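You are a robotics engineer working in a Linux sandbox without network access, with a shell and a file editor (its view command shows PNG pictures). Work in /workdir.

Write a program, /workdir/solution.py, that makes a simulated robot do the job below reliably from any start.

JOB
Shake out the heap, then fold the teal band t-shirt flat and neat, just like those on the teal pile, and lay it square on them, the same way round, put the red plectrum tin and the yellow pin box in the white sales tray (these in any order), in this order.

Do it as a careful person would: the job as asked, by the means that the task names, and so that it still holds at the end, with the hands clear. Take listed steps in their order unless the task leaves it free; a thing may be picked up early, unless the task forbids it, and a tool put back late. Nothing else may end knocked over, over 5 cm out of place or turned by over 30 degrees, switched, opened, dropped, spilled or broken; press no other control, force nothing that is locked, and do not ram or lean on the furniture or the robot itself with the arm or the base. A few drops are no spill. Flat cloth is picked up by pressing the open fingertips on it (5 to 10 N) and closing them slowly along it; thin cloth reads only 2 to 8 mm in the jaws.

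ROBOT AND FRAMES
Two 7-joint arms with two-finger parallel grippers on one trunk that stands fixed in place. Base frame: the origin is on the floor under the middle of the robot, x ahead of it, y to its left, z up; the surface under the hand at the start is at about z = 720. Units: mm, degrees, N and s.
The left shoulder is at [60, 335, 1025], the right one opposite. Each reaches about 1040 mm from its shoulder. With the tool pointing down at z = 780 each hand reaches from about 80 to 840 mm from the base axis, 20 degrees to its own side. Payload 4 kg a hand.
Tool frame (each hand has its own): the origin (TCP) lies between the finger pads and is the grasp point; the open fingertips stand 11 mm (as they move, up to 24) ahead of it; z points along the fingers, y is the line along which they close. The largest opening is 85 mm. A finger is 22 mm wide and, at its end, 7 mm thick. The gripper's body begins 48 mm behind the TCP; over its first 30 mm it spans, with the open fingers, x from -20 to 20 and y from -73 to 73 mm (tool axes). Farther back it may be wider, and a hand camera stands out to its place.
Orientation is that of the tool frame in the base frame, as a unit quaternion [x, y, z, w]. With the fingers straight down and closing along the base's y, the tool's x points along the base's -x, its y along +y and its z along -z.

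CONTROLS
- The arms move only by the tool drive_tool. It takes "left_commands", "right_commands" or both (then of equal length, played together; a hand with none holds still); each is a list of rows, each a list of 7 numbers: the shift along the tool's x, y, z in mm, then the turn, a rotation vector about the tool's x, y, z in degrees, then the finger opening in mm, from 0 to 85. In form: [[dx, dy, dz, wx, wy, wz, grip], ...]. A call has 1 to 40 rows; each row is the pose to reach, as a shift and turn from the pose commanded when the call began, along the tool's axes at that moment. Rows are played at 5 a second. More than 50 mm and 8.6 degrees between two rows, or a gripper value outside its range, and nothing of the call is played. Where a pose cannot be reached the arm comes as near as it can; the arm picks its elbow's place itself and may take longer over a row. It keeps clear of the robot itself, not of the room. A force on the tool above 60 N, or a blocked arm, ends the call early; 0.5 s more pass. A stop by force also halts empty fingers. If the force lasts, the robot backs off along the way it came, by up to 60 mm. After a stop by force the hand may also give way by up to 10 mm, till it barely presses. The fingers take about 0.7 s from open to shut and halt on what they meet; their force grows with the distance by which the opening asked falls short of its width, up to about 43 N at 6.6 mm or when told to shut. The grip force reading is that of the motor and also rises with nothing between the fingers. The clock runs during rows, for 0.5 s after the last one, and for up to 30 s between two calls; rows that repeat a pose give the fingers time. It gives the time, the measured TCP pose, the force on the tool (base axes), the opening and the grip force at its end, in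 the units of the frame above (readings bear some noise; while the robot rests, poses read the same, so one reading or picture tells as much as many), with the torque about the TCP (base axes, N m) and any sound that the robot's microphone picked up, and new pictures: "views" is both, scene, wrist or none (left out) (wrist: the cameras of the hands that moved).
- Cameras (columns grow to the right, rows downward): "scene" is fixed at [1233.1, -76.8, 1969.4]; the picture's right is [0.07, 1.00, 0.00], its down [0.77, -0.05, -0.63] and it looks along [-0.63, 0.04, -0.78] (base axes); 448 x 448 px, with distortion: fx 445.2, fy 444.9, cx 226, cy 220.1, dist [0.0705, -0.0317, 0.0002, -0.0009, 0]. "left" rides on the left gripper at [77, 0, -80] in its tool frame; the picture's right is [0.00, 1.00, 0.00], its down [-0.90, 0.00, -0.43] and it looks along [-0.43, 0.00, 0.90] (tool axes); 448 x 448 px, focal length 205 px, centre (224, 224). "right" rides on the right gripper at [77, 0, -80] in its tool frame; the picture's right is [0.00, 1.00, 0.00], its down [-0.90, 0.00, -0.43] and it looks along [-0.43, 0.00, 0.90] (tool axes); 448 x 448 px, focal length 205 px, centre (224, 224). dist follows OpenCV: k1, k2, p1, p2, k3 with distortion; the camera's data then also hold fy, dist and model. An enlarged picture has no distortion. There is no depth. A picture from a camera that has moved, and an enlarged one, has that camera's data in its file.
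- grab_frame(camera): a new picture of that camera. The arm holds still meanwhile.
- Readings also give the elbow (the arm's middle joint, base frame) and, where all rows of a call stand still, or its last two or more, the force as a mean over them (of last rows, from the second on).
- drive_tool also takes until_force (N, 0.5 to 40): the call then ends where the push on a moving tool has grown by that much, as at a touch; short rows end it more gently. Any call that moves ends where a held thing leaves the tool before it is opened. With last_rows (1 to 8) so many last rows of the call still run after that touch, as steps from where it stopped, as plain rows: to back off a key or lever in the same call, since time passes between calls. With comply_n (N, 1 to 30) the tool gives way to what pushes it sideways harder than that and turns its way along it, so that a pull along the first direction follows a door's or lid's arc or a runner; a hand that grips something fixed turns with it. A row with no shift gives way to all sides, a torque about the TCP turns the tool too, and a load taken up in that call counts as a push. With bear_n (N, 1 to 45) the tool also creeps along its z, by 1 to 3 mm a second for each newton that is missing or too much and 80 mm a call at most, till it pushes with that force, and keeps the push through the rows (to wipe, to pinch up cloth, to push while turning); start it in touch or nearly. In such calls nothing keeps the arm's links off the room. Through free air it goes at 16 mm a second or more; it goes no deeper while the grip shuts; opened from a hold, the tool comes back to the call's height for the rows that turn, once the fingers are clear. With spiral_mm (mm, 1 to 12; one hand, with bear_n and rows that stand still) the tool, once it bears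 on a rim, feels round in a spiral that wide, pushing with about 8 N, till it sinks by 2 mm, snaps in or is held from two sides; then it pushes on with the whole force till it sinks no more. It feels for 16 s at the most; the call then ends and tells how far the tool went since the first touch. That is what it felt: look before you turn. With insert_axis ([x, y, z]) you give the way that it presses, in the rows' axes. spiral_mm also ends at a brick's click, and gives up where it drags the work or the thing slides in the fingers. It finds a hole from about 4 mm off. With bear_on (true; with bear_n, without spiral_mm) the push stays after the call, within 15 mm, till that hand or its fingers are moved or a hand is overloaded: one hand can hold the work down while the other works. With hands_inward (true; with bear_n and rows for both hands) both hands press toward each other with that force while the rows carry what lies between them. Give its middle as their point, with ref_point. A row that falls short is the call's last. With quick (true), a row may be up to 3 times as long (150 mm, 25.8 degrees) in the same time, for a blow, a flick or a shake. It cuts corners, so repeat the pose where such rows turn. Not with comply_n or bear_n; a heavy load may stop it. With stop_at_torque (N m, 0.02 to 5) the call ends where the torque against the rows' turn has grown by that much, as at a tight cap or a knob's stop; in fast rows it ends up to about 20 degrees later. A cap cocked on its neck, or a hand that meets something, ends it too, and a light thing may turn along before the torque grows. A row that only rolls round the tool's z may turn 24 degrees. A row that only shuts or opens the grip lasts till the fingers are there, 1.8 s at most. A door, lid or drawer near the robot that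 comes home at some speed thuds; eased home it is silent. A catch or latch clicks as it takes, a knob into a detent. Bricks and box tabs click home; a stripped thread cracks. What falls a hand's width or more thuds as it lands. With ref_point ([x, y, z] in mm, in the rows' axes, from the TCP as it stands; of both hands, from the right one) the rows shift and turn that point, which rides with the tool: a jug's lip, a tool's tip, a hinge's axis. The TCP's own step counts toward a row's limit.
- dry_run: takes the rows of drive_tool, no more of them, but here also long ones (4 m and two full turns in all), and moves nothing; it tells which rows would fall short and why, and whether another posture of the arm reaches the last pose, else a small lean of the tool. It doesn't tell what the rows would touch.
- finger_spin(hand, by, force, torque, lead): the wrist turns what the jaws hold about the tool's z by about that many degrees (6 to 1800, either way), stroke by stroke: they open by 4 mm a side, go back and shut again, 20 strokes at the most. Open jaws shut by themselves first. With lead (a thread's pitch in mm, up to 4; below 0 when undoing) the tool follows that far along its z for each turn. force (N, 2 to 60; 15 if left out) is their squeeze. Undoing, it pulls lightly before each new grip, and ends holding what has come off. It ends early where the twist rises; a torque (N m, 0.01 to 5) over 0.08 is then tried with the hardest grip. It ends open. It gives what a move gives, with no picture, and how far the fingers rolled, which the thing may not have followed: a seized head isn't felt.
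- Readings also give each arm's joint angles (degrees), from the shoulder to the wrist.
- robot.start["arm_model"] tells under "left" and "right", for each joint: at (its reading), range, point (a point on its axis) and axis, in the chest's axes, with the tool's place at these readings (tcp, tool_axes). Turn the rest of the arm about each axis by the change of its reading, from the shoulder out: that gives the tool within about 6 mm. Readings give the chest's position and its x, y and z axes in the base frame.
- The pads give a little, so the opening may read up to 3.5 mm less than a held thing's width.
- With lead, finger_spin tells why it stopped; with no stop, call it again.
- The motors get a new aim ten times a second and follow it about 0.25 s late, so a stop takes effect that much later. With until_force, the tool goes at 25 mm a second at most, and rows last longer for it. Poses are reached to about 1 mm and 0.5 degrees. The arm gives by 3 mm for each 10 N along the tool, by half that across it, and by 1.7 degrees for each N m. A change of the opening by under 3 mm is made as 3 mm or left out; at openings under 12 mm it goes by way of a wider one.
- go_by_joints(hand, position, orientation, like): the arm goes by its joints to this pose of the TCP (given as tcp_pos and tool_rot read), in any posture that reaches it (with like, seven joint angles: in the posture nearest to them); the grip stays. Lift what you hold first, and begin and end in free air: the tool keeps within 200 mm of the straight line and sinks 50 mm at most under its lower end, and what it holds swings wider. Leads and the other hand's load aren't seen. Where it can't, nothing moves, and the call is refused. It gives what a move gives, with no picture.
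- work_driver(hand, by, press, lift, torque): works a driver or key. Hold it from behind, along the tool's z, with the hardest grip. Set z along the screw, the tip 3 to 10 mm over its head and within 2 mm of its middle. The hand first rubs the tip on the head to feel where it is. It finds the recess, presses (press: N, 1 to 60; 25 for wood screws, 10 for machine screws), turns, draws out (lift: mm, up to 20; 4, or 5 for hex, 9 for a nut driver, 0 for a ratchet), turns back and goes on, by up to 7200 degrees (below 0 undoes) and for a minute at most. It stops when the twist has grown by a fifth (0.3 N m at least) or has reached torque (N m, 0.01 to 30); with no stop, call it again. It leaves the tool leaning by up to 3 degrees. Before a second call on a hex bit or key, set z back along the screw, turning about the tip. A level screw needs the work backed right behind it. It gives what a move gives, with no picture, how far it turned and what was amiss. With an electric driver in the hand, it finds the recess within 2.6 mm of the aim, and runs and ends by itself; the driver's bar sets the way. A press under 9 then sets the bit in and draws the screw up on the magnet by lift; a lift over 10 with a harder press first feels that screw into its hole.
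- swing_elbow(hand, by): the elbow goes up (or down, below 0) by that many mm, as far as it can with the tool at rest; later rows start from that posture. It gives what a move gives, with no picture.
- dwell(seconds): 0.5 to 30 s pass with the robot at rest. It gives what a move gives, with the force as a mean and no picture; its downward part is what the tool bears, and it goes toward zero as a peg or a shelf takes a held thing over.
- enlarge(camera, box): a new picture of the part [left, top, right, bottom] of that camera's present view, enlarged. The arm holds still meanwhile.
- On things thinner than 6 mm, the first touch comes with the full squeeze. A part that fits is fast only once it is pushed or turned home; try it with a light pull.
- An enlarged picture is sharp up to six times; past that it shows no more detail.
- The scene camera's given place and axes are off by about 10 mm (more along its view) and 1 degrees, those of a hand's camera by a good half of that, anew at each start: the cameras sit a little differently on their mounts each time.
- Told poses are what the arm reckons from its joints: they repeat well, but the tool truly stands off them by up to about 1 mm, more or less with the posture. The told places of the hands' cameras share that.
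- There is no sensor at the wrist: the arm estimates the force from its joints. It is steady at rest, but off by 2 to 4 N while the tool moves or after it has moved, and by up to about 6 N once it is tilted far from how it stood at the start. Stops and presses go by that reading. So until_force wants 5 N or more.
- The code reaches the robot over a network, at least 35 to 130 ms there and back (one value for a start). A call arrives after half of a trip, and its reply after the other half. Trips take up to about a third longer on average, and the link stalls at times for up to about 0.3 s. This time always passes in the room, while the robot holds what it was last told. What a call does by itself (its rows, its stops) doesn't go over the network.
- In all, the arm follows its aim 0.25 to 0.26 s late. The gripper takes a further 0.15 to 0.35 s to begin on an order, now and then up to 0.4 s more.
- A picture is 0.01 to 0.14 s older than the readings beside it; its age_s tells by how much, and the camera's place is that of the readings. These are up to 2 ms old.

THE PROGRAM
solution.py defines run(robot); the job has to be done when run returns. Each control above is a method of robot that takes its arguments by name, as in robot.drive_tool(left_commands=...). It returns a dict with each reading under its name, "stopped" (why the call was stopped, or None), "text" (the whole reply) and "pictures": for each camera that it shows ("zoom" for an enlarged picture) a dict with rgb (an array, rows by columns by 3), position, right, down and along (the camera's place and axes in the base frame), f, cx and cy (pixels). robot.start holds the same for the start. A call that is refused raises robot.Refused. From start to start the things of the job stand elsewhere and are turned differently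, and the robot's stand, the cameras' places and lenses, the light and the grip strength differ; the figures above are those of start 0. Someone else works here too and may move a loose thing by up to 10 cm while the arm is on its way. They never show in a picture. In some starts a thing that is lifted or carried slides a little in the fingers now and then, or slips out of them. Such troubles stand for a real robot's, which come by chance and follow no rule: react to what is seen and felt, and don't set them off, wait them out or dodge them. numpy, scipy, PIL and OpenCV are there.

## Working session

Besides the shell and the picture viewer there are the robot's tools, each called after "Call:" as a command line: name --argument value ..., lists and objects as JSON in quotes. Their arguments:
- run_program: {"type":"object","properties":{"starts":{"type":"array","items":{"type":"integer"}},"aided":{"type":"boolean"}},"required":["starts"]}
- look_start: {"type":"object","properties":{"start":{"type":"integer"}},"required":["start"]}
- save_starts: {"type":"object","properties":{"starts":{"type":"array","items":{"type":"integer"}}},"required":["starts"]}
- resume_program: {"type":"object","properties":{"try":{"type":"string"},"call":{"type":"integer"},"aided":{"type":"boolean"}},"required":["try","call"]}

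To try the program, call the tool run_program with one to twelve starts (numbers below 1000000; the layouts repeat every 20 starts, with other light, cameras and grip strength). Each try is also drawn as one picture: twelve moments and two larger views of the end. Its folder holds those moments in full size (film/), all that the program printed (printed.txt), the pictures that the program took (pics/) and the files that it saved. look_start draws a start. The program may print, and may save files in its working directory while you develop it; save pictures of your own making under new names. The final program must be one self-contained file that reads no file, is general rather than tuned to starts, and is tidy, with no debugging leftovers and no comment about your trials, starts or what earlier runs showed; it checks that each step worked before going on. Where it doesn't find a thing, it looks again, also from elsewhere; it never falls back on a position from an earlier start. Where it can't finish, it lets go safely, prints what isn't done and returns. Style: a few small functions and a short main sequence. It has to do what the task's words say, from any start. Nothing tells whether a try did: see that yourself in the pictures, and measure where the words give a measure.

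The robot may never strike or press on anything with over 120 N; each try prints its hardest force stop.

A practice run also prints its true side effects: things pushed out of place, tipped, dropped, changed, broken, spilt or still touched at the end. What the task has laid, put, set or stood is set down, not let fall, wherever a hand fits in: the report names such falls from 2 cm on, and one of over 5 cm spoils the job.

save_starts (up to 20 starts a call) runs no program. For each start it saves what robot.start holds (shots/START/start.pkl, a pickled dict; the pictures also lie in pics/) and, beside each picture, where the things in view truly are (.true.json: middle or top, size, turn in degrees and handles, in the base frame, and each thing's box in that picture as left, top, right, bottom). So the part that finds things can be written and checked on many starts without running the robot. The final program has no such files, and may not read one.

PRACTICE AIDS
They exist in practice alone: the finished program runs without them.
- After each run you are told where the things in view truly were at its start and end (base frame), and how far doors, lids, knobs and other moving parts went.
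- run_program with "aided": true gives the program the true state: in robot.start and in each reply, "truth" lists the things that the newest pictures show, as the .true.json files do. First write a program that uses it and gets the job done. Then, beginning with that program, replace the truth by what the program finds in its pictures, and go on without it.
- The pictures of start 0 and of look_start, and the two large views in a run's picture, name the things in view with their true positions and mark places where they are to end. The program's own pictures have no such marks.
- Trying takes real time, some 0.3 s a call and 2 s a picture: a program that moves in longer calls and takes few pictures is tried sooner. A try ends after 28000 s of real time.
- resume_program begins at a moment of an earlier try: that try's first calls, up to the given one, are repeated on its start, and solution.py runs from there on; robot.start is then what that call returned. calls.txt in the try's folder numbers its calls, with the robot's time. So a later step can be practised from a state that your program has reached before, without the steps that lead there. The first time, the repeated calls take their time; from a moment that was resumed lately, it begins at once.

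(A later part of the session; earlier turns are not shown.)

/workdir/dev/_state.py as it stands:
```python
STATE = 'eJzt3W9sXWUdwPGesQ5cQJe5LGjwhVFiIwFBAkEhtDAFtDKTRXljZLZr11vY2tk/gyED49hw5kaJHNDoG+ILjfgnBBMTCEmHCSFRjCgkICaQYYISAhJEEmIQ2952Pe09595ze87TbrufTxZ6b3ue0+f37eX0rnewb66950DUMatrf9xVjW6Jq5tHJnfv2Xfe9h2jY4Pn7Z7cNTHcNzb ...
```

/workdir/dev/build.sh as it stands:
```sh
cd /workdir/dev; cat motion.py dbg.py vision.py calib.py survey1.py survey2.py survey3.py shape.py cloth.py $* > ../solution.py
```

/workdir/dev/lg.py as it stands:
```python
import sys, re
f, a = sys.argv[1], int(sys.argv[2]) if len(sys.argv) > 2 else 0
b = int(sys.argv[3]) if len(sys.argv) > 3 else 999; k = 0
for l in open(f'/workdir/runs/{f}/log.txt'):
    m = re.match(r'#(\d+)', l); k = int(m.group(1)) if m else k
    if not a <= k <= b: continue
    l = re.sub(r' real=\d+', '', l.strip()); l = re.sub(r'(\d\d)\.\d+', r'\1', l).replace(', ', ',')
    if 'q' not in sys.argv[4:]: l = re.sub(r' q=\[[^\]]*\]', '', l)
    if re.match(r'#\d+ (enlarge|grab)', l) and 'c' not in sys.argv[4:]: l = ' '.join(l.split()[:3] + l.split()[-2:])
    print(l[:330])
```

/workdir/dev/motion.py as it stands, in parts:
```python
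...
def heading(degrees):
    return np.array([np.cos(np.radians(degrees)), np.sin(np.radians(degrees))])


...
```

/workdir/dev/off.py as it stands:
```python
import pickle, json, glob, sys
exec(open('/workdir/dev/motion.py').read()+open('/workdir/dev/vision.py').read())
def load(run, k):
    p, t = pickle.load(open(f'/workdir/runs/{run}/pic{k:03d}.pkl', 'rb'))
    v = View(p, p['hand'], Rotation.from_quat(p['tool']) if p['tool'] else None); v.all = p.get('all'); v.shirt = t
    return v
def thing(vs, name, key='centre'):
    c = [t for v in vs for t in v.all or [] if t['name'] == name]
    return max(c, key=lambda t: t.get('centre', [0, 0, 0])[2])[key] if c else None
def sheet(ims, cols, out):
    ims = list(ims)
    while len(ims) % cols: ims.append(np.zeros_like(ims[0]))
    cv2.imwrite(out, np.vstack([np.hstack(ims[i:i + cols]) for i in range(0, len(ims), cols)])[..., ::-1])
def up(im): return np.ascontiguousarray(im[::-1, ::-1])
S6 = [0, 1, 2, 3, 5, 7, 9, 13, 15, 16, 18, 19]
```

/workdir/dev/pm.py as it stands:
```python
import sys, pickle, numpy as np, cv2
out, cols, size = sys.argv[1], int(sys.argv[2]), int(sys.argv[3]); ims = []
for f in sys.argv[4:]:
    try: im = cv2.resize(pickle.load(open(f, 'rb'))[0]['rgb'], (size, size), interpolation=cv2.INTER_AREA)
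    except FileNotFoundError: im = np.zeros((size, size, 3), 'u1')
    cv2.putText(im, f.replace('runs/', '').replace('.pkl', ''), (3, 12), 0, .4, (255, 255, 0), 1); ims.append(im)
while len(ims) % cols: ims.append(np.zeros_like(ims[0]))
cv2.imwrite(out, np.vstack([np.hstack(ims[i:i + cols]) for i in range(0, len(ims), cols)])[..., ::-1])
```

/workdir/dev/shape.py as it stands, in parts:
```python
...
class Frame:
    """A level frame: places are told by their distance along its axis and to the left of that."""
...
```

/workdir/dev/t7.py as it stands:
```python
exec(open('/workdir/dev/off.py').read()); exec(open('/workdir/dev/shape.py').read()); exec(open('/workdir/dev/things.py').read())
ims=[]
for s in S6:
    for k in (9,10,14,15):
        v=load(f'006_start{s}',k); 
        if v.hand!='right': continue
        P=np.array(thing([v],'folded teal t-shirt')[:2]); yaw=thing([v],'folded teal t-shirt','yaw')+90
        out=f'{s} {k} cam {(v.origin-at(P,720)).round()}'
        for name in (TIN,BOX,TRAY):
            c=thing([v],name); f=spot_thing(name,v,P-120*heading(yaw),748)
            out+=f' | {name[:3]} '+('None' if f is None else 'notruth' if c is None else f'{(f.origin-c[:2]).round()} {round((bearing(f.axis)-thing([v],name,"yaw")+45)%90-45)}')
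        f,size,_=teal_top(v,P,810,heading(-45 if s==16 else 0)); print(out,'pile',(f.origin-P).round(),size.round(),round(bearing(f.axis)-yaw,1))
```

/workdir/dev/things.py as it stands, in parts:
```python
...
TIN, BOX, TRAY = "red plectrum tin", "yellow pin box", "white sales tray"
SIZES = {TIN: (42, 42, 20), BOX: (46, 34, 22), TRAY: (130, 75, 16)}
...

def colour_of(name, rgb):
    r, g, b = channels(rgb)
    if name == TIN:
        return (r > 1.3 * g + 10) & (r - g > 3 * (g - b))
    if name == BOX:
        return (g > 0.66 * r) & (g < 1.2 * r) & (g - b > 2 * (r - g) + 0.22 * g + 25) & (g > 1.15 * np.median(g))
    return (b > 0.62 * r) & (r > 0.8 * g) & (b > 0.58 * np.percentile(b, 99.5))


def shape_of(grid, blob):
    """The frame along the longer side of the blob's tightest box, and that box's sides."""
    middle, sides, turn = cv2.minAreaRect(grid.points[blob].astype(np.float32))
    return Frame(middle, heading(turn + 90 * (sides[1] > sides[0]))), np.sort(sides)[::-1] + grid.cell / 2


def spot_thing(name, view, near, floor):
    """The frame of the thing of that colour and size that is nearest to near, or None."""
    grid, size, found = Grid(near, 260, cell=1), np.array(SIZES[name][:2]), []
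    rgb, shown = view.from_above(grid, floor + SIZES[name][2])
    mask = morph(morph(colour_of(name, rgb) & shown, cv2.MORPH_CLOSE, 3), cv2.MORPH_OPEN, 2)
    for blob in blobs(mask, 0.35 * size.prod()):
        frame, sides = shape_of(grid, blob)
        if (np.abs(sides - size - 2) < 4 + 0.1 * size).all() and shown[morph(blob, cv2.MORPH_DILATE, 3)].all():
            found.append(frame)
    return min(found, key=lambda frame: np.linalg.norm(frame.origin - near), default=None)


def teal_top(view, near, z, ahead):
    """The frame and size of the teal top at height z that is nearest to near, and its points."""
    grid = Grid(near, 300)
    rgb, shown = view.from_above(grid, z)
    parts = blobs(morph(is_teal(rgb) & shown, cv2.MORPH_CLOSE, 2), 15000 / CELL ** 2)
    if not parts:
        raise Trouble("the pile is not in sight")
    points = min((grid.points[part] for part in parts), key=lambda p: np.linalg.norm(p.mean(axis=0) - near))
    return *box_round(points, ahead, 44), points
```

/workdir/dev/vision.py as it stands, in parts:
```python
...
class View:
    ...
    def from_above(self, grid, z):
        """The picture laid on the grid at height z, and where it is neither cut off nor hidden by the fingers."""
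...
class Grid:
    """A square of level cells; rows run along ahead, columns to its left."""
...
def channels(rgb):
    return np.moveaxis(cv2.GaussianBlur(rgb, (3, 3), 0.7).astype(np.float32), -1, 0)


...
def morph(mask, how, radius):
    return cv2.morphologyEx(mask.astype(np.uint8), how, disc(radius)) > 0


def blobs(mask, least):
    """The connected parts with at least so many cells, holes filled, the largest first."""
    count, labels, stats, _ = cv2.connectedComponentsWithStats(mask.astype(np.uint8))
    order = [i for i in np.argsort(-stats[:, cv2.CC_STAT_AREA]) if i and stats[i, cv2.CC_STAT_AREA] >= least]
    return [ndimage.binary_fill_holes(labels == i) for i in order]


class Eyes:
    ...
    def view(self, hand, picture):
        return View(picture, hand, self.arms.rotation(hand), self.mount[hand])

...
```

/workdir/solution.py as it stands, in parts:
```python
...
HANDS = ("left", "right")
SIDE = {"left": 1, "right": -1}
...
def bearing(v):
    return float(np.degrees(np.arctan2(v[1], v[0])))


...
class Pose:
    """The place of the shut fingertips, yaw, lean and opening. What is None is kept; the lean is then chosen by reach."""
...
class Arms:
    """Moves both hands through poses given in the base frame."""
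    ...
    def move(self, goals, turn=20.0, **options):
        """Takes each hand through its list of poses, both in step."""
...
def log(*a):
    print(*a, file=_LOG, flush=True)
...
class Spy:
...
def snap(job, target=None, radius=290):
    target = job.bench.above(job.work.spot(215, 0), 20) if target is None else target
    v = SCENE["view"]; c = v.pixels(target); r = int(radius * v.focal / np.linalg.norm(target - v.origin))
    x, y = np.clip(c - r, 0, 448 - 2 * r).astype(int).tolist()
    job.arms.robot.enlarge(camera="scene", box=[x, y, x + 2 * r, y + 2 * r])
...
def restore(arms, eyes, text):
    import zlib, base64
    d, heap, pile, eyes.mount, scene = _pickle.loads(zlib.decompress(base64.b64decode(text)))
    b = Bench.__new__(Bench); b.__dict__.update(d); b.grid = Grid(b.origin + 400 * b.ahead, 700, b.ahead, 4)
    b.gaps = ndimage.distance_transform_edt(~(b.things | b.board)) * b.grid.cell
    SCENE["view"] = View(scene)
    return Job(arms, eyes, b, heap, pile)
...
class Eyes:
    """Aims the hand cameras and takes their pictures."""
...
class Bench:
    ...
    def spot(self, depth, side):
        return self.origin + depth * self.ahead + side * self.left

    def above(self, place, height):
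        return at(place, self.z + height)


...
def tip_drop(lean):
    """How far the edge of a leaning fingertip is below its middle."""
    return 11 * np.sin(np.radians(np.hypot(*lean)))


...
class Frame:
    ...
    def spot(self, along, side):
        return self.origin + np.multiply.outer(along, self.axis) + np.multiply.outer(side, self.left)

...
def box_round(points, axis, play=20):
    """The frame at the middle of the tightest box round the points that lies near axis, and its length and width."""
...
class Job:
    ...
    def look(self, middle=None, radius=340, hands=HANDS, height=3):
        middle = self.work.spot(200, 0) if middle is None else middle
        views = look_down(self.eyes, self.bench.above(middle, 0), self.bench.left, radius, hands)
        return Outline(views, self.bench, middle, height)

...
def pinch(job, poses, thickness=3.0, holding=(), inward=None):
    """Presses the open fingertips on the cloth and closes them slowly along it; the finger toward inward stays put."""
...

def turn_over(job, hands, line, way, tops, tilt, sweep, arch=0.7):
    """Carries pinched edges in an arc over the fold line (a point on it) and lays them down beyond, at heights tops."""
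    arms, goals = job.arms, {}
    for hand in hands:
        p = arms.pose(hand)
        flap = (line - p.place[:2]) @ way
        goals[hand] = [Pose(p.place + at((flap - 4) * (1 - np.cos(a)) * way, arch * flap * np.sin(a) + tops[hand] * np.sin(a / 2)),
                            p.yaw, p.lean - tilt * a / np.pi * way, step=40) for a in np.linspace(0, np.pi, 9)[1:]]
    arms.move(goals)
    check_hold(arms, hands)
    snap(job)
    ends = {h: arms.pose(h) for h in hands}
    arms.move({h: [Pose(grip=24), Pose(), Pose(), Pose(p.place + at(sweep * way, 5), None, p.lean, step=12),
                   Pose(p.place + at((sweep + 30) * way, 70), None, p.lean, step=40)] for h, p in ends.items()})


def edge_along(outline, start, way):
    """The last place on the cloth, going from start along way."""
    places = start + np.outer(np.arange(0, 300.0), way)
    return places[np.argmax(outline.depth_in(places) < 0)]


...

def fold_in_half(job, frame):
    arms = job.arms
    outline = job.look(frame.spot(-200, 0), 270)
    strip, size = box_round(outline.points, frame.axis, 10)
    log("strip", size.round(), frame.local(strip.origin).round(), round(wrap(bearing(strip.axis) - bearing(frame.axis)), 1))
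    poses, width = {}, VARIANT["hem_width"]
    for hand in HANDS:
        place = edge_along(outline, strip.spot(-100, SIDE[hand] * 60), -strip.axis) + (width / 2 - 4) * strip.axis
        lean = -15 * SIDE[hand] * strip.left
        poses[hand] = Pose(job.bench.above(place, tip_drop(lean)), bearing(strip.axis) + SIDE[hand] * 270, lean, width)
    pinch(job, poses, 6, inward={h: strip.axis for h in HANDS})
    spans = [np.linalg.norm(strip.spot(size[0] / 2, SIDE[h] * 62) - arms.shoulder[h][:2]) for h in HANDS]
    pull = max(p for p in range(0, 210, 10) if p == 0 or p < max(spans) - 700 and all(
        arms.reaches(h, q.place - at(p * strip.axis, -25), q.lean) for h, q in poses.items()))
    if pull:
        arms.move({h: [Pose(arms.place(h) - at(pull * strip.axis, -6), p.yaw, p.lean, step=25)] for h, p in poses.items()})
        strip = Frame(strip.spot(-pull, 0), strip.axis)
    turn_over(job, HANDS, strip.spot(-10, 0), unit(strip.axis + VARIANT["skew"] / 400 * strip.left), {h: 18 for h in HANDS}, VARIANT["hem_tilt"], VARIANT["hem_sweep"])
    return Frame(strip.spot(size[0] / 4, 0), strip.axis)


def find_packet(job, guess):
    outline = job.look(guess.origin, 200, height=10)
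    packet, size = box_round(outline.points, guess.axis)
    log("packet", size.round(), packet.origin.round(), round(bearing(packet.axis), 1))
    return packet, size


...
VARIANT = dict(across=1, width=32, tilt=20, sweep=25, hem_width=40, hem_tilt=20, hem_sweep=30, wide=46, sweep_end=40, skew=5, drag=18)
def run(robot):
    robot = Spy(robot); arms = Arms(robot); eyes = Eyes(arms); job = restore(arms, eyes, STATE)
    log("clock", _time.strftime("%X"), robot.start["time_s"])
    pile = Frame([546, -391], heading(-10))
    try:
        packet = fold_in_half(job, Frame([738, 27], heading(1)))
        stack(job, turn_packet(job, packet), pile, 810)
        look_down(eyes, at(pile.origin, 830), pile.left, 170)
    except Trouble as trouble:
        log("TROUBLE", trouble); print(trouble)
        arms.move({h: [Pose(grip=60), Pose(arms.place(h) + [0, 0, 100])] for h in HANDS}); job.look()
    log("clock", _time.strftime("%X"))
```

View /workdir/v/b.png

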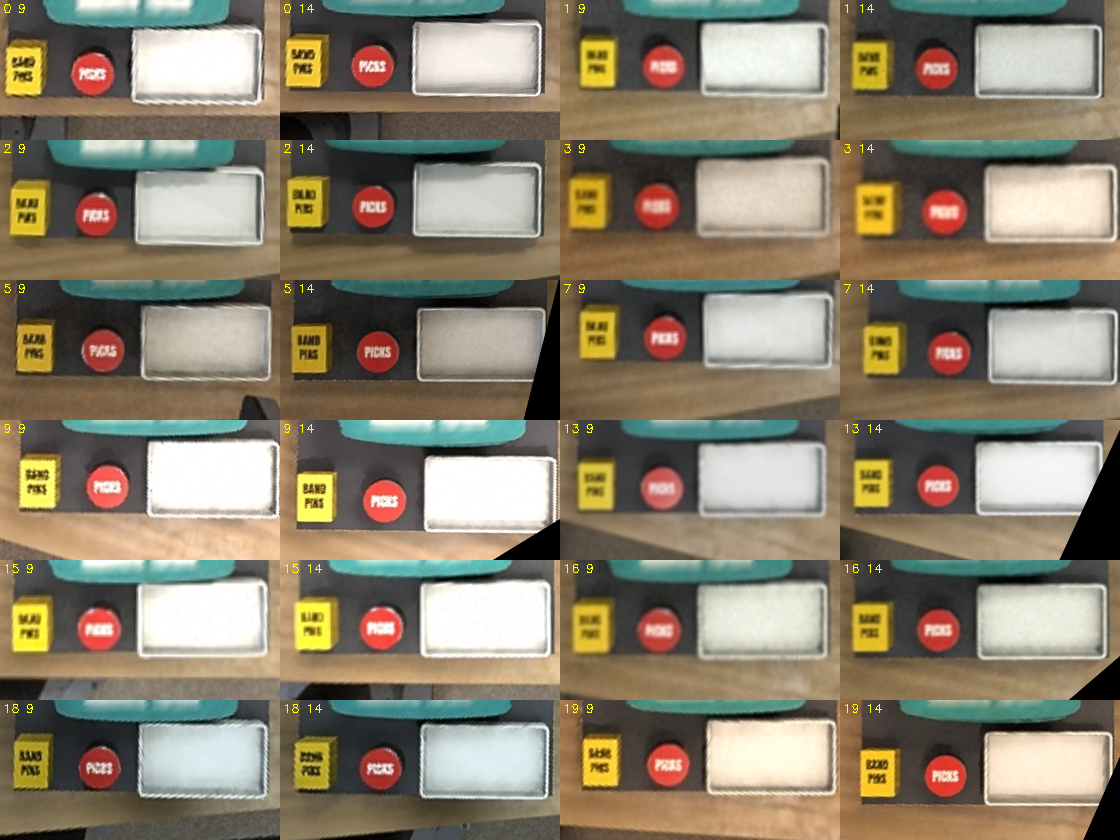

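```bash
cd /workdir; python - <<'E'
import re
s=open('dev/things.py').read()
a=s.index('def colour_of'); b=s.index('def teal_top')
s=s[:a]+'''def colour_of(name, rgb):
    """How red, yellow or white each cell is."""
    r, g, b = channels(rgb)
    if name == TRAY:
        return np.minimum(r, b) / 255
    return np.maximum(r - np.maximum(g, b) if name == TIN else np.minimum(r, g) - b, 0) / (r + g + b + 40)


def shape_of(grid, blob):
    """The frame along the longer side of the blob's tightest box, that box's sides, and the share of it that is filled."""
    middle, sides, turn = cv2.minAreaRect(grid.points[blob].astype(np.float32))
    frame, sides = Frame(middle, heading(turn + 90 * (sides[1] > sides[0]))), np.sort(sides)[::-1] + grid.cell / 2
    return frame, sides, blob.sum() * grid.cell ** 2 / sides.prod()


def spot_thing(name, view, near, floor):
    """The frame of the blob round near that has the thing's colour and is most like it in shape, or None."""
    grid, size, found = Grid(near, 240, cell=1), np.array(SIZES[name][:2]), []
    rgb, shown = view.from_above(grid, floor + SIZES[name][2])
    colour = colour_of(name, rgb) * shown
    for level in np.linspace(0.2, 0.95 if name == TRAY else 0.4, 9):
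        for blob in blobs(morph(morph(colour > level, cv2.MORPH_CLOSE, 3), cv2.MORPH_OPEN, 2), 0.25 * size.prod()):
            frame, sides, filled = shape_of(grid, blob)
            misfit = np.abs(sides - size - 1).max() / (5 + 0.07 * size[0]) + 3 * abs(filled - (0.8 if name == TIN else 0.97))
            if misfit < 1.3 and shown[morph(blob, cv2.MORPH_DILATE, 3)].all():
                found.append((misfit + np.linalg.norm(frame.origin - near) / 300, frame))
    return min(found, key=lambda f: f[0], default=(0, None))[1]


'''+s[b:]
open('dev/things.py','w').write(s)
E
sed -i 's/for k in (9,10,14,15)/for k in (9,14)/' dev/t7.py; time python dev/t7.py; python dev/lg.py 008_start0 70 99 q | tail -12; python dev/lg.py 008_start5 55 99 q | tail -8; cat runs/008_start0/printed.txt runs/008_start5/printed.txt
```

```text
0 9 cam [ 22. -12. 459.] | red [-4.  7.] -31 | yel [-0.  4.] 0 | whi [-4.  4.] 0 pile [-8.  6.] [208. 176.] 0.0
0 14 cam [-28. -59. 439.] | red [4. 6.] 0 | yel [7. 4.] 0 | whi [4. 6.] 0 pile [-3.  5.] [206. 178.] 0.0
1 9 cam [-20.  28. 440.] | red [ 3. -4.] 38 | yel None | whi None pile [-9. -0.] [202. 173.] 0.5
1 14 cam [-86. -18. 419.] | red [2. 2.] 38 | yel [ 2. -2.] 1 | whi [2. 5.] 1 pile [-12.   6.] [201. 171.] 0.5
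2 9 cam [ 16.  -4. 420.] | red [-6.  5.] -17 | yel None | whi None pile [-9.  4.] [206. 175.] 0.0
2 14 cam [-72. -38. 439.] | red [3. 6.] -35 | yel [4. 1.] 0 | whi [5. 5.] 0 pile [-5.  5.] [207. 176.] 0.0
3 9 cam [-24. -17. 440.] | red [3. 2.] -17 | yel [ 7. -1.] 1 | whi [ 5. -0.] 0 pile [0. 0.] [211. 178.] 1.0
3 14 cam [-89. -68. 439.] | red [-4. -5.] -35 | yel [-1. -8.] 1 | whi [-3. -8.] 0 pile [-10.  -6.] [211. 179.] 0.5
5 9 cam [-31.  38. 419.] | red [-0. -4.] 3 | yel [ 0. -6.] 3 | whi None pile [-7. -1.] [206. 178.] 2.0
5 14 cam [-100.   -3.  399.] | red [-2.  2.] 3 | yel [-1. -2.] 1 | whi None pile [-12.   3.] [206. 174.] 0.5
7 9 cam [  4. -11. 440.] | red [10. -7.] -13 | yel [ 14. -11.] 0 | whi [10. -7.] 1 pile [ 4. -6.] [207. 176.] 0.5
7 14 cam [-62. -60. 440.] | red [-5. -9.] -34 | yel [ -3. -14.] 0 | whi [-6. -8.] 1 pile [-13.  -8.] [206. 175.] 0.0
9 9 cam [-16. -17. 459.] | red [ 5. -5.] -43 | yel [10. -8.] -1 | whi [  6. -10.] 1 pile [ 3. -8.] [212. 180.] 0.5
9 14 cam [-96. -23. 460.] | red [-10.  -8.] -16 | yel [ -6. -10.] 1 | whi [-10.  -8.] 2 pile [-15. -10.] [212. 180.] 0.5
13 9 cam [-42.  32. 439.] | red None | yel [ 5. -3.] 1 | whi [1. 1.] 0 pile [-10.  -1.] [203. 173.] 1.5
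13 14 cam [-106.  -17.  420.] | red [4. 2.] -15 | yel [ 6. -1.] 0 | whi None pile [-13.   1.] [204. 172.] 1.0
15 9 cam [ 19.  -8. 440.] | red [-1.  0.] 32 | yel [ 3. -2.] -1 | whi [4. 1.] 0 pile [-4.  3.] [208. 178.] -1.0
15 14 cam [-40. -66. 440.] | red [ 1. -2.] 20 | yel [ 4. -7.] -1 | whi [ 3. -2.] 0 pile [-5. -0.] [209. 177.] 0.5
16 9 cam [-20. -26. 460.] | red [-2.  2.] -9 | yel [ 0. -5.] 0 | whi [-0. -0.] 0 pile [-5.  4.] [208. 177.] 1.0
16 14 cam [-83.  26. 459.] | red [1. 1.] 36 | yel [ 0. -3.] 0 | whi [0. 1.] 0 pile [-7.  7.] [208. 177.] 0.5
18 9 cam [ 12.   1. 420.] | red [1. 0.] -3 | yel [ 5. -3.] -1 | whi [1. 1.] -1 pile [-4. -1.] [207. 177.] 1.0
18 14 cam [-35. -67. 439.] | red [ 0. -1.] -21 | yel [ 2. -6.] -2 | whi [ 1. -0.] -1 pile [-7. -3.] [208. 177.] -0.0
19 9 cam [-31.  18. 459.] | red [ 6. -8.] 23 | yel [ 7. -9.] -1 | whi [ 5. -9.] 1 pile [-1. -7.] [207. 175.] 1.0
19 14 cam [-101.  -18.  420.] | red [-6. -6.] 23 | yel [ -4. -10.] 1 | whi [-0. -1.] 1 pile [-17.  -6.] [204. 172.] 0.5
#70 t=124 n=2 l [456,-60,925] F[0.0,0.7,-0.9] o=60 q=[28,43,-32,72,22,71,-61] r [763,-11,957] F[-0.1,-0.3,0.9] o=60 q=[21,58,-13,32,12,71,-27] left hand out of reach,approached as far as the arm can: row 2 (row 2: the arm would meet the other arm; short by 4.0 mm and 0.0 degrees)
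#71 t=126 n=4 l [570,95,1141] F[0.3,0.1,0.8] o=85 q=[-5,30,-42,59,7,82,-29] r [569,-189,1138] F[-0.3,-0.3,-0.3] o=85 q=[-10,25,-26,64,-6,83,-14]
#72 enlarge left 0.51 761
#73 enlarge right 0.51 761
#64 t=137 n=9 l [923,125,747] F[-2.4,0.5,6.0] o=4.0 q=[12,83,-31,26,57,45,-43] r [620,71,746] F[-2.4,3.5,6.6] o=2.3 q=[34,70,-6,41,6,69,-34]
#65 enlarge scene 0.92 750
#66 t=143 n=8 l [927,39,805] F[-0.6,-1.7,0.3] o=3.6 q=[13,93,-98,30,132,59,-55] r [625,6.3,780] F[-0.3,3.0,0.4] o=2.3 q=[28,63,-6,52,6,66,-30] left hand out of reach,approached as far as the arm can: row 5 (row 5: the arm would meet the other arm; short by 19 mm and 2.0 degrees)
TROUBLE the left hand fell short of [950. -27. 742.]
#67 t=145 n=2 l [927,45,907] F[0.5,-0.7,1.5] o=60 q=[6,87,-108,32,119,60,-44] r [624,4.7,879] F[-0.5,1.6,1.0] o=60 q=[28,56,-7,47,6,77,-29]
#68 t=148 n=5 l [706,84,1098] F[0.1,0.1,1.4] o=85 q=[0,68,-122,34,93,104,-40] r [703,-210,1139] F[-0.8,1.5,1.1] o=85 q=[-2,43,-14,31,-8,93,-9]
#69 enlarge left 0.78 755
#70 enlarge right 0.78 755
the left hand fell short of [ 602.   86. 1057.]
the left hand fell short of [950. -27. 742.]
real	0m9.481s
user	0m9.216s
sys	0m0.909s
```

```bash
cd /workdir; grep -h " dry " runs/*/log.txt | cut -c1-260 | sort | uniq | awk 'NR%7==0' | head -14; python dev/lg.py 008_start0 62 73 q; cat dev/dry2.py
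```

```text
#62 t=111 n=5 l [457,-181,752] F[0.5,0.2,2.4] o=36 q=[54,63,6,56,-6,61,-50] r [774,-221,754] F[0.2,-1.5,1.6] o=35 q=[6,74,-14,32,14,72,-12]
#63 t=111 n=2 l [458,-179,744] F[-1.4,0.3,1.6] o=36 q=[54,64,6,57,-6,60,-50] r [773,-221,746] F[-1.9,-1.7,4.5] o=35 q=[5,74,-14,32,14,71,-12]
#64 t=114 n=9 l [458,-166,745] F[-0.5,-3.0,7.2] o=4.4 q=[54,62,6,61,-6,57,-49] r [774,-207,747] F[-0.5,-3.1,5.8] o=4.4 q=[7,75,-13,31,14,72,-13]
#65 enlarge scene 0.69 751
#66 t=116 n=8 l [457,-120,751] F[-0.5,-1.3,2.4] o=4.8 q=[51,57,6,71,-6,53,-46] r [767,-69,765] F[0.7,-1.0,1.6] o=4.0 q=[18,72,-12,34,14,65,-24]
#67 enlarge scene 0.51 763
#68 t=120 n=8 l [456,-60,820] F[-0.3,-0.9,0.7] o=23 q=[44,46,-1,80,1,54,-46] r [763,-10,835] F[0.2,-1.3,0.4] o=24 q=[22,67,-11,34,13,65,-28]
#69 t=121 n=5 l [456,-61,830] F[-1.1,0.0,-1.3] o=23 q=[44,46,-1,79,1,56,-46] r [763,-11,853] F[-0.5,-1.0,-0.7] o=24 q=[21,66,-12,34,12,66,-27] left hand out of reach,approached as far as the arm can: row 1 (row 1: the arm would meet the other arm; short by 24 mm and 0.0 degrees)
TROUBLE the left hand fell short of [ 602.   86. 1057.]
#70 t=124 n=2 l [456,-60,925] F[0.0,0.7,-0.9] o=60 q=[28,43,-32,72,22,71,-61] r [763,-11,957] F[-0.1,-0.3,0.9] o=60 q=[21,58,-13,32,12,71,-27] left hand out of reach,approached as far as the arm can: row 2 (row 2: the arm would meet the other arm; short by 4.0 mm and 0.0 degrees)
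#71 t=126 n=4 l [570,95,1141] F[0.3,0.1,0.8] o=85 q=[-5,30,-42,59,7,82,-29] r [569,-189,1138] F[-0.3,-0.3,-0.3] o=85 q=[-10,25,-26,64,-6,83,-14]
#72 enlarge left 0.51 761
#73 enlarge right 0.51 761
"""Smoke test of a resume experiment on the kinematic stand-in, with stored outlines."""
import sys, os, pickle, numpy as np, traceback
sys.path[:0] = ['/workdir/dev', '/workdir']; os.chdir('/workdir/tmp')
import fake, solution as S
from scipy.spatial.transform import Rotation
run, layout, t, pics = sys.argv[1], int(sys.argv[2]), float(sys.argv[3]), [int(a) for a in sys.argv[4:]]
def load(k, mount):
    p, _ = pickle.load(open(f'/workdir/runs/{run}/pic{k:03d}.pkl', 'rb'))
    return S.View(p, p['hand'], Rotation.from_quat(p['tool']), mount[p['hand']])
real = S.look_down
def look_down(eyes, *a):
    real(eyes, *a)
    k = pics.pop(0) if len(pics) > 1 else pics[0]
    return [load(k, eyes.mount), load(k + 1, eyes.mount)]
S.look_down = look_down
R = fake.Fake(layout); R.start['time_s'] = t
S.run(R); print('done', round(R.t))
```

```bash
cd /workdir; python dev/lg.py 016_start7 0 99 q; rm -f v/b.png; python dev/pm.py v/b.png 4 330 runs/016_start7/pic0{09,12,18,21,27,29,31,34}.pkl
```

```text
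clock 01:59:47 157
#1 t=160 n=4 l [473,163,1079] F[-0.7,0.0,-0.6] o=85 q=[-8,12,-20,92,-17,67,-5] r [470,-115,1079] F[-0.5,-0.1,0.2] o=85 q=[10,11,-6,92,-19,65,-10]
#2 enlarge left 0.51 753
#3 enlarge right 0.51 753
strip [429. 173.] [-216.   -6.] -3.0
#4 t=162 n=6 l [322,91,751] F[-0.7,0.6,-0.3] o=40 q=[20,38,-15,133,-58,4,-61] r [319,-42,752] F[-0.6,0.7,0.8] o=40 q=[31,39,-10,129,-56,6,-75]
#5 t=164 n=3 l [323,88,746] F[0.2,1.7,5.7] o=40 q=[18,40,-18,133,-59,2,-61] r [321,-40,748] F[-1.2,-1.1,6.3] o=40 q=[30,40,-12,128,-57,4,-74]
#6 t=166 n=9 l [339,87,748] F[-3.0,0.6,11] o=4.9 q=[22,39,-10,130,-57,8,-62] r [338,-39,750] F[-2.5,0.9,6.0] o=4.1 q=[32,39,-7,126,-55,9,-74]
#7 t=167 n=2 l [311,89,751] F[1.8,0.0,-0.8] o=4.9 q=[20,38,-16,134,-60,3,-61] r [308,-39,753] F[2.0,-0.9,1.0] o=4.1 q=[32,38,-11,130,-58,5,-75]
#8 t=171 n=16 l [654,83,767] F[-0.9,-0.4,-1.2] o=4.9 q=[16,75,14,31,-32,91,-95] r [651,-46,769] F[0.0,-1.3,-0.4] o=4.1 q=[20,74,14,32,-34,88,-100]
#9 enlarge scene 0.26 769
#10 t=174 n=8 l [710,85,837] F[-1.2,0.0,-0.6] o=24 q=[14,68,13,32,-33,85,-93] r [707,-50,840] F[-0.3,-0.8,-1.6] o=24 q=[17,69,14,30,-35,85,-100]
#11 t=177 n=7 l [532,149,1019] F[0.1,-0.1,-1.5] o=85 q=[-31,32,-60,91,10,55,-26] r [530,-120,1017] F[-0.3,-0.4,0.1] o=84 q=[-26,32,-60,91,12,54,-30]
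#12 enlarge left 0.28 758
#13 enlarge right 0.28 758
packet [219. 175.] [597.  16.] -1.5
#14 t=180 n=11 l [505,-64,756] F[2.4,0.4,-0.7] o=46 q=[28,72,-57,68,73,82,94] r [655,-65,753] F[0.7,0.2,-0.6] o=46 q=[2,72,-41,50,23,68,-29]
#15 t=182 n=3 l [507,-63,749] F[-1.5,-0.2,4.1] o=46 q=[27,73,-57,69,73,81,94] r [656,-64,750] F[-1.8,-3.3,7.1] o=46 q=[2,72,-41,50,23,67,-30]
#16 t=184 n=9 l [510,-43,751] F[-0.7,-1.3,6.1] o=7.5 q=[25,71,-57,73,73,80,92] r [657,-43,751] F[-2.2,-1.8,8.9] o=7.2 q=[5,73,-40,48,23,68,-31]
#17 t=188 n=12 l [515,195,753] F[1.5,2.0,0.3] o=6.7 q=[-54,93,-79,111,74,38,136] r [649,171,760] F[-2.3,-0.5,2.0] o=6.7 q=[43,74,-15,33,33,64,-59]
#18 enlarge scene 0.25 763
#19 t=191 n=9 l [517,265,823] F[0.6,0.3,-2.2] o=21 q=[-62,88,-88,108,60,50,147] r [647,238,825] F[0.0,0.1,1.1] o=21 q=[47,71,-13,32,34,59,-64]
#20 t=194 n=13 l [534,251,1018] F[1.5,1.1,-2.7] o=85 q=[-21,23,-22,90,-18,63,10] r [532,-19,1019] F[-1.8,0.3,-0.3] o=85 q=[-6,32,-47,84,9,53,-37]
#21 enlarge left 0.29 756
#22 enlarge right 0.29 756
packet [214. 193.] [601. 123.] -5.0
#23 t=197 n=4 l [659,208,755] F[0.1,1.0,-1.5] o=46 q=[-4,54,-14,83,-7,34,7] r [644,28,755] F[0.6,-0.1,0.0] o=46 q=[16,61,-25,72,25,36,-50]
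#24 t=198 n=3 l [661,206,749] F[-4.3,4.0,6.5] o=47 q=[-3,55,-14,82,-6,34,6] r [645,31,750] F[-3.7,-2.0,6.2] o=46 q=[16,61,-25,71,25,36,-50]
#25 t=201 n=9 l [661,183,750] F[-0.5,3.0,7.1] o=8.1 q=[-1,55,-14,82,-7,33,5] r [650,51,752] F[-0.2,-3.1,7.1] o=6.7 q=[19,62,-25,68,25,37,-50]
half 63 hang 162
#26 t=207 n=15 l [483,201,1027] F[-0.1,1.6,-3.2] o=7.2 q=[-82,8,-96,136,3,-5,-9] r [469,65,1026] F[1.0,0.4,-0.7] o=6.4 q=[51,21,-17,109,80,46,-128]
#27 enlarge scene 0.15 1053
#28 t=212 n=14 l [437,-302,1032] F[-0.9,1.6,-4.4] o=7.2 q=[51,45,-42,76,-92,-61,69] r [417,-438,1032] F[0.6,1.1,0.6] o=6.4 q=[58,-46,59,138,60,28,-45]
#29 enlarge scene 0.15 1056
#30 t=217 n=17 l [602,-329,847] F[-1.9,3.4,0.7] o=7.2 q=[41,76,-56,30,-114,-59,120] r [579,-467,848] F[-0.1,-0.8,3.3] o=6.4 q=[111,-58,109,108,65,38,-39]
#31 enlarge scene 0.25 852
#32 t=219 n=8 l [611,-279,915] F[-0.7,1.0,-1.8] o=26 q=[34,68,-59,40,-115,-62,120] r [571,-516,917] F[-0.7,1.3,0.3] o=26 q=[103,-57,99,101,55,50,-26]
#33 t=221 n=4 l [502,-250,1084] F[0.0,1.0,-1.2] o=85 q=[29,57,-74,36,-132,-81,123] r [457,-509,1084] F[-0.6,-0.5,0.3] o=85 q=[93,-42,97,82,14,84,-1]
#34 enlarge left 0.28 846
#35 enlarge right 0.28 846
clock 02:09:19
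```

View /workdir/v/b.png

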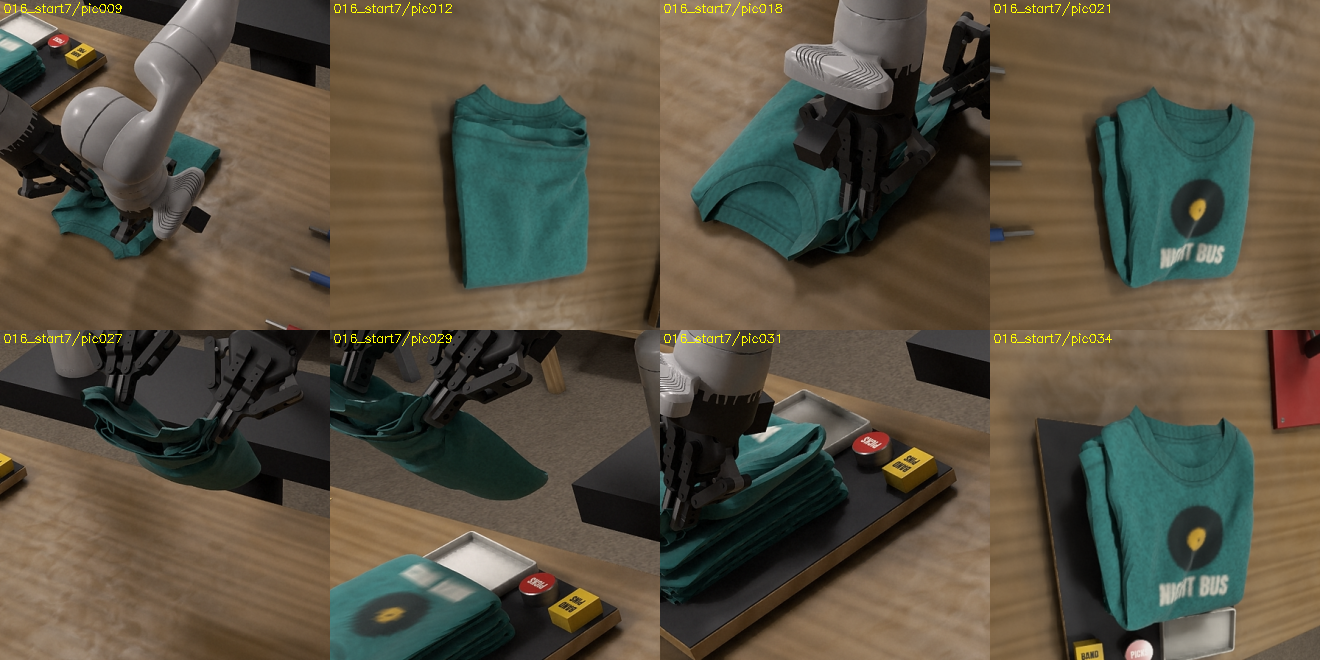

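```bash
cd /workdir; for r in 009 010 011 012 013 014 015; do echo "== $r"; python - <<E
import re
s=open('runs/${r}_start7/solution.py').read()
print([m for m in re.findall(r'^def (\w+)',s[s.index('def turn_over'):],re.M)])
print(re.findall(r'"""(.*?)"""',s[s.index('def fold_in_half'):]))
print(s[s.rindex('def run('):][160:900])
E
done
```

```text
== 009
['turn_over', 'edge_along', 'fold_side', 'fold_sides', 'fold_in_half', 'stack', 'run']
['Takes the folded shirt by collar and hem together, turns it round and lays it face up on the pile.']
rt["time_s"])
    pile = Frame([546, -391], heading(-10))
    try:
        if robot.start["time_s"] < 130:
            outline = job.look(); frame = outline.shirt_frame(outline.hem(job.bench.ahead)[1])
            VARIANT.update(width=40, tilt=0, sweep=60, wide=60)
            fold_sides(job, outline, frame, 95)
        else:
            frame = Frame([738, 27], heading(1))
        packet = fold_in_half(job, frame)
        stack(job, packet, pile, 810)
        look_down(eyes, at(pile.origin, 830), pile.left, 190, ["right"])
        watch(job, at(pile.origin, 820))
    except Trouble as trouble:
        log("TROUBLE", trouble); print(trouble)
    log("clock", _time.strftime("%X"))

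== 010
['turn_over', 'edge_along', 'fold_side', 'fold_sides', 'fold_in_half', 'stack', 'run']
['Takes the folded shirt by collar and hem together, turns it round and lays it face up on the pile.']
rt["time_s"])
    pile = Frame([546, -391], heading(-10))
    try:
        if robot.start["time_s"] < 130:
            outline = job.look(); frame = outline.shirt_frame(outline.hem(job.bench.ahead)[1])
            VARIANT.update(width=40, tilt=0, sweep=60, wide=60)
            fold_sides(job, outline, frame, 95)
        else:
            frame = Frame([738, 27], heading(1))
        packet = fold_in_half(job, frame)
        stack(job, packet, pile, 810)
        look_down(eyes, at(pile.origin, 830), pile.left, 190, ["right"])
        watch(job, at(pile.origin, 820))
    except Trouble as trouble:
        log("TROUBLE", trouble); print(trouble)
    log("clock", _time.strftime("%X"))

== 011
['turn_over', 'edge_along', 'fold_side', 'fold_sides', 'fold_in_half', 'stack', 'run']
['Takes the folded shirt by collar and hem together, turns it round and lays it face up on the pile.']
rt["time_s"])
    pile = Frame([546, -391], heading(-10))
    try:
        if robot.start["time_s"] < 130:
            outline = job.look(); frame = outline.shirt_frame(outline.hem(job.bench.ahead)[1])
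            VARIANT.update(width=40, tilt=0, sweep=60, wide=60)
            fold_sides(job, outline, frame, 95)
        else:
            frame = Frame([738, 27], heading(1))
        packet = fold_in_half(job, frame)
        stack(job, packet, pile, 810)
        look_down(eyes, at(pile.origin, 830), pile.left, 190, ["right"])
        watch(job, at(pile.origin, 820))
    except Trouble as trouble:
        log("TROUBLE", trouble); print(trouble)
    log("clock", _time.strftime("%X"))

== 012
['turn_over', 'edge_along', 'fold_side', 'fold_sides', 'fold_in_half', 'stack', 'run']
['Takes the folded shirt by collar and hem together, turns it round and lays it face up on the pile.']
rt["time_s"])
    pile = Frame([546, -391], heading(-10))
    try:
        if robot.start["time_s"] < 130:
            outline = job.look(); frame = outline.shirt_frame(outline.hem(job.bench.ahead)[1])
            VARIANT.update(width=40, tilt=0, sweep=60, wide=60)
            fold_sides(job, outline, frame, 95)
        else:
            frame = Frame([738, 27], heading(1))
        packet = fold_in_half(job, frame)
        stack(job, packet, pile, 810)
        look_down(eyes, at(pile.origin, 830), pile.left, 190, ["right"])
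        watch(job, at(pile.origin, 820))
    except Trouble as trouble:
        log("TROUBLE", trouble); print(trouble)
    log("clock", _time.strftime("%X"))

== 013
['turn_over', 'edge_along', 'fold_side', 'fold_sides', 'fold_in_half', 'stack', 'run']
['Takes the folded shirt by collar and hem together, turns it round and lays it face up on the pile.']
rt["time_s"])
    pile = Frame([546, -391], heading(-10))
    try:
        if robot.start["time_s"] < 130:
            outline = job.look(); frame = outline.shirt_frame(outline.hem(job.bench.ahead)[1])
            VARIANT.update(width=40, tilt=0, sweep=60, wide=60)
            fold_sides(job, outline, frame, 95)
        else:
            frame = Frame([738, 27], heading(1))
        packet = fold_in_half(job, frame)
        stack(job, packet, pile, 810)
        look_down(eyes, at(pile.origin, 830), pile.left, 190, ["right"])
        watch(job, at(pile.origin, 820))
    except Trouble as trouble:
        log("TROUBLE", trouble); print(trouble)
    log("clock", _time.strftime("%X"))

== 014
['turn_over', 'edge_along', 'fold_side', 'fold_sides', 'fold_in_half', 'find_packet', 'turn_packet', 'stack', 'run']
['Turns the folded shirt face up, like a page, by its right edge.', 'Takes the folded shirt by both sides near the collar and lays it on the pile.']
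rt["time_s"])
    pile = Frame([546, -391], heading(-10))
    try:
        packet = fold_in_half(job, Frame([738, 27], heading(1)))
        packet = turn_packet(job, packet)
        stack(job, packet, pile, 810)
        look_down(eyes, at(pile.origin, 830), pile.left, 190, ["right"])
        watch(job, at(pile.origin, 820))
    except Trouble as trouble:
        log("TROUBLE", trouble); print(trouble)
        arms.move({h: [Pose(grip=60), Pose(arms.place(h) + [0, 0, 100])] for h in HANDS}); job.look()
    try:
        arms.move({h: job.rest(h) for h in HANDS})
        yaw = bearing(pile.axis) - 90
        arms.move({"right": [Pose(at(pile.spot(-46, -200), 880), yaw, None, 85), Pose(at(pile.spot(-46, -200), 718))]})
        p = arm
== 015
['turn_over', 'edge_along', 'fold_side', 'fold_sides', 'fold_in_half', 'find_packet', 'turn_packet', 'stack', 'flip_onto', 'run']
['Turns the folded shirt face up, like a page, by its right edge.', 'Takes the folded shirt by both sides near the collar and lays it on the pile.', 'Lifts the folded shirt by its right edge and lays it down face up.']
rt["time_s"])
    pile = Frame([546, -391], heading(-10))
    try:
        packet = fold_in_half(job, Frame([738, 27], heading(1)))
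        flip_onto(job, packet, pile, 810)
        look_down(eyes, at(pile.origin, 830), pile.left, 170)
    except Trouble as trouble:
        log("TROUBLE", trouble); print(trouble)
        arms.move({h: [Pose(grip=60), Pose(arms.place(h) + [0, 0, 100])] for h in HANDS}); job.look()
    log("clock", _time.strftime("%X"))
```

```bash
cd /workdir; cat > dev/e8.py <<'E'
VARIANT = dict(across=1, width=32, tilt=20, sweep=25, hem_width=42, hem_tilt=20, hem_sweep=30, wide=46, sweep_end=40, skew=5, drag=18)
def collar_over(job, frame):
    arms = job.arms
    outline = job.look(frame.spot(-200, 0), 270)
    strip, size = box_round(outline.points, frame.axis, 10)
    poses, width = {}, VARIANT["hem_width"]
    for hand in HANDS:
        place = edge_along(outline, strip.spot(100, SIDE[hand] * 70), strip.axis) - (width / 2 - 4) * strip.axis
        lean = -15 * SIDE[hand] * strip.left
        poses[hand] = Pose(job.bench.above(place, tip_drop(lean)), bearing(strip.axis) + SIDE[hand] * 270, lean, width)
    pinch(job, poses, 8, inward={h: -strip.axis for h in HANDS})
    snap(job, job.bench.above(strip.spot(150, 0), 10), 170)
    real = arms.move
    def halves(goals, **kw):
        arms.move = real
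        for k in range(0, 8, 2):
            real({h: g[k:k + 2] for h, g in goals.items()}, **kw); snap(job, job.bench.above(strip.spot(0, 0), 60), 230)
    arms.move = halves
    turn_over(job, HANDS, strip.spot(2, 0), -strip.axis, {h: 20 for h in HANDS}, VARIANT["hem_tilt"], VARIANT["hem_sweep"])
    return Frame(strip.spot(-size[0] / 4, 0), strip.axis)
def run(robot):
    robot = Spy(robot); arms = Arms(robot); eyes = Eyes(arms); job = restore(arms, eyes, STATE)
    log("clock", _time.strftime("%X"), robot.start["time_s"])
    r = robot.r.dry_run(left_commands=[[0, 0, -20, 0, 0, 0, 85], [0, 0, -900, 0, 0, 0, 85]], right_commands=[[0, 0, -20, 0, 0, 0, 85], [0, 0, -20, 0, 0, 0, 85]]); log(r)
    r = robot.r.dry_run(left_commands=[[0, 0, -20, 0, 0, 0, 85]]); log(r)
    try:
        packet = collar_over(job, Frame([738, 27], heading(1)))
        find_packet(job, packet)
    except Trouble as trouble:
        log("TROUBLE", trouble); print(trouble)
        arms.move({h: [Pose(grip=60), Pose(arms.place(h) + [0, 0, 100])] for h in HANDS}); job.look()
    log("clock", _time.strftime("%X"))
E
sh dev/build.sh _state.py e8.py; python -c "import ast;ast.parse(open('solution.py').read())"
```

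```text
(no output)
```

Call:
resume_program --try "008_start7" --call 79 --aided true

```text
start 7: the program ran to its end; ended at 183 s after 23 calls; force stops 0; side effects: none; picture: runs/017_start7/film.png
truly, at the start (base frame, mm): teal band t-shirt middle [388.0, 468.0, 751.0], its own corners (two of the hem, then the upper outer ends) [[390.0, 400.0, 722.0], [386.0, 459.0, 721.0], [486.0, 501.0, 721.0], [313.0, 414.0, 721.0]], the middle of its top edge [398.0, 568.0, 722.0], 21% lying open; red plectrum tin middle [387.0, -318.0, 758.0], turned -101.0 degrees; tray top [375.0, -422.0, 752.0], turned -101.0 degrees; yellow pin box middle [402.0, -252.0, 759.0], turned -101.0 degrees; folded teal t-shirt middle [546.0, -391.0, 800.0], turned -100.0 degrees; folded teal t-shirt middle [552.0, -395.0, 779.0], turned -99.0 degrees; folded teal t-shirt middle [545.0, -399.0, 758.0], turned -102.0 degrees; black merch board middle [502.0, -382.0, 734.0], turned -101.0 degrees; blue lead plug middle [570.0, 347.0, 727.0], turned -178.0 degrees; white sales tray middle [375.0, -422.0, 756.0], turned -101.0 degrees; blue lead plug middle [640.0, 347.0, 727.0], turned -1.0 degrees; red lead plug middle [720.0, 347.0, 727.0], turned -1.0 degrees; red lead plug middle [780.0, 347.0, 727.0], turned -178.0 degrees; blue jack lead middle [606.0, 500.0, 724.0]
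truly, at the end (base frame, mm): teal band t-shirt middle [422.0, 20.0, 735.0], its own corners (two of the hem, then the upper outer ends) [[319.0, -16.0, 740.0], [323.0, 54.0, 739.0], [431.0, 83.0, 730.0], [434.0, -57.0, 730.0]], the middle of its top edge [327.0, 30.0, 736.0], 25% lying open; red plectrum tin middle [387.0, -318.0, 758.0], turned -101.0 degrees; tray top [375.0, -422.0, 752.0], turned -101.0 degrees; yellow pin box middle [402.0, -252.0, 759.0], turned -101.0 degrees; folded teal t-shirt middle [546.0, -391.0, 800.0], turned -100.0 degrees; white sales tray middle [375.0, -422.0, 756.0], turned -101.0 degrees; blue lead plug middle [570.0, 347.0, 727.0], turned -178.0 degrees; folded teal t-shirt middle [552.0, -395.0, 779.0], turned -99.0 degrees; black merch board middle [502.0, -382.0, 734.0], turned -101.0 degrees; folded teal t-shirt middle [545.0, -399.0, 758.0], turned -102.0 degrees
```

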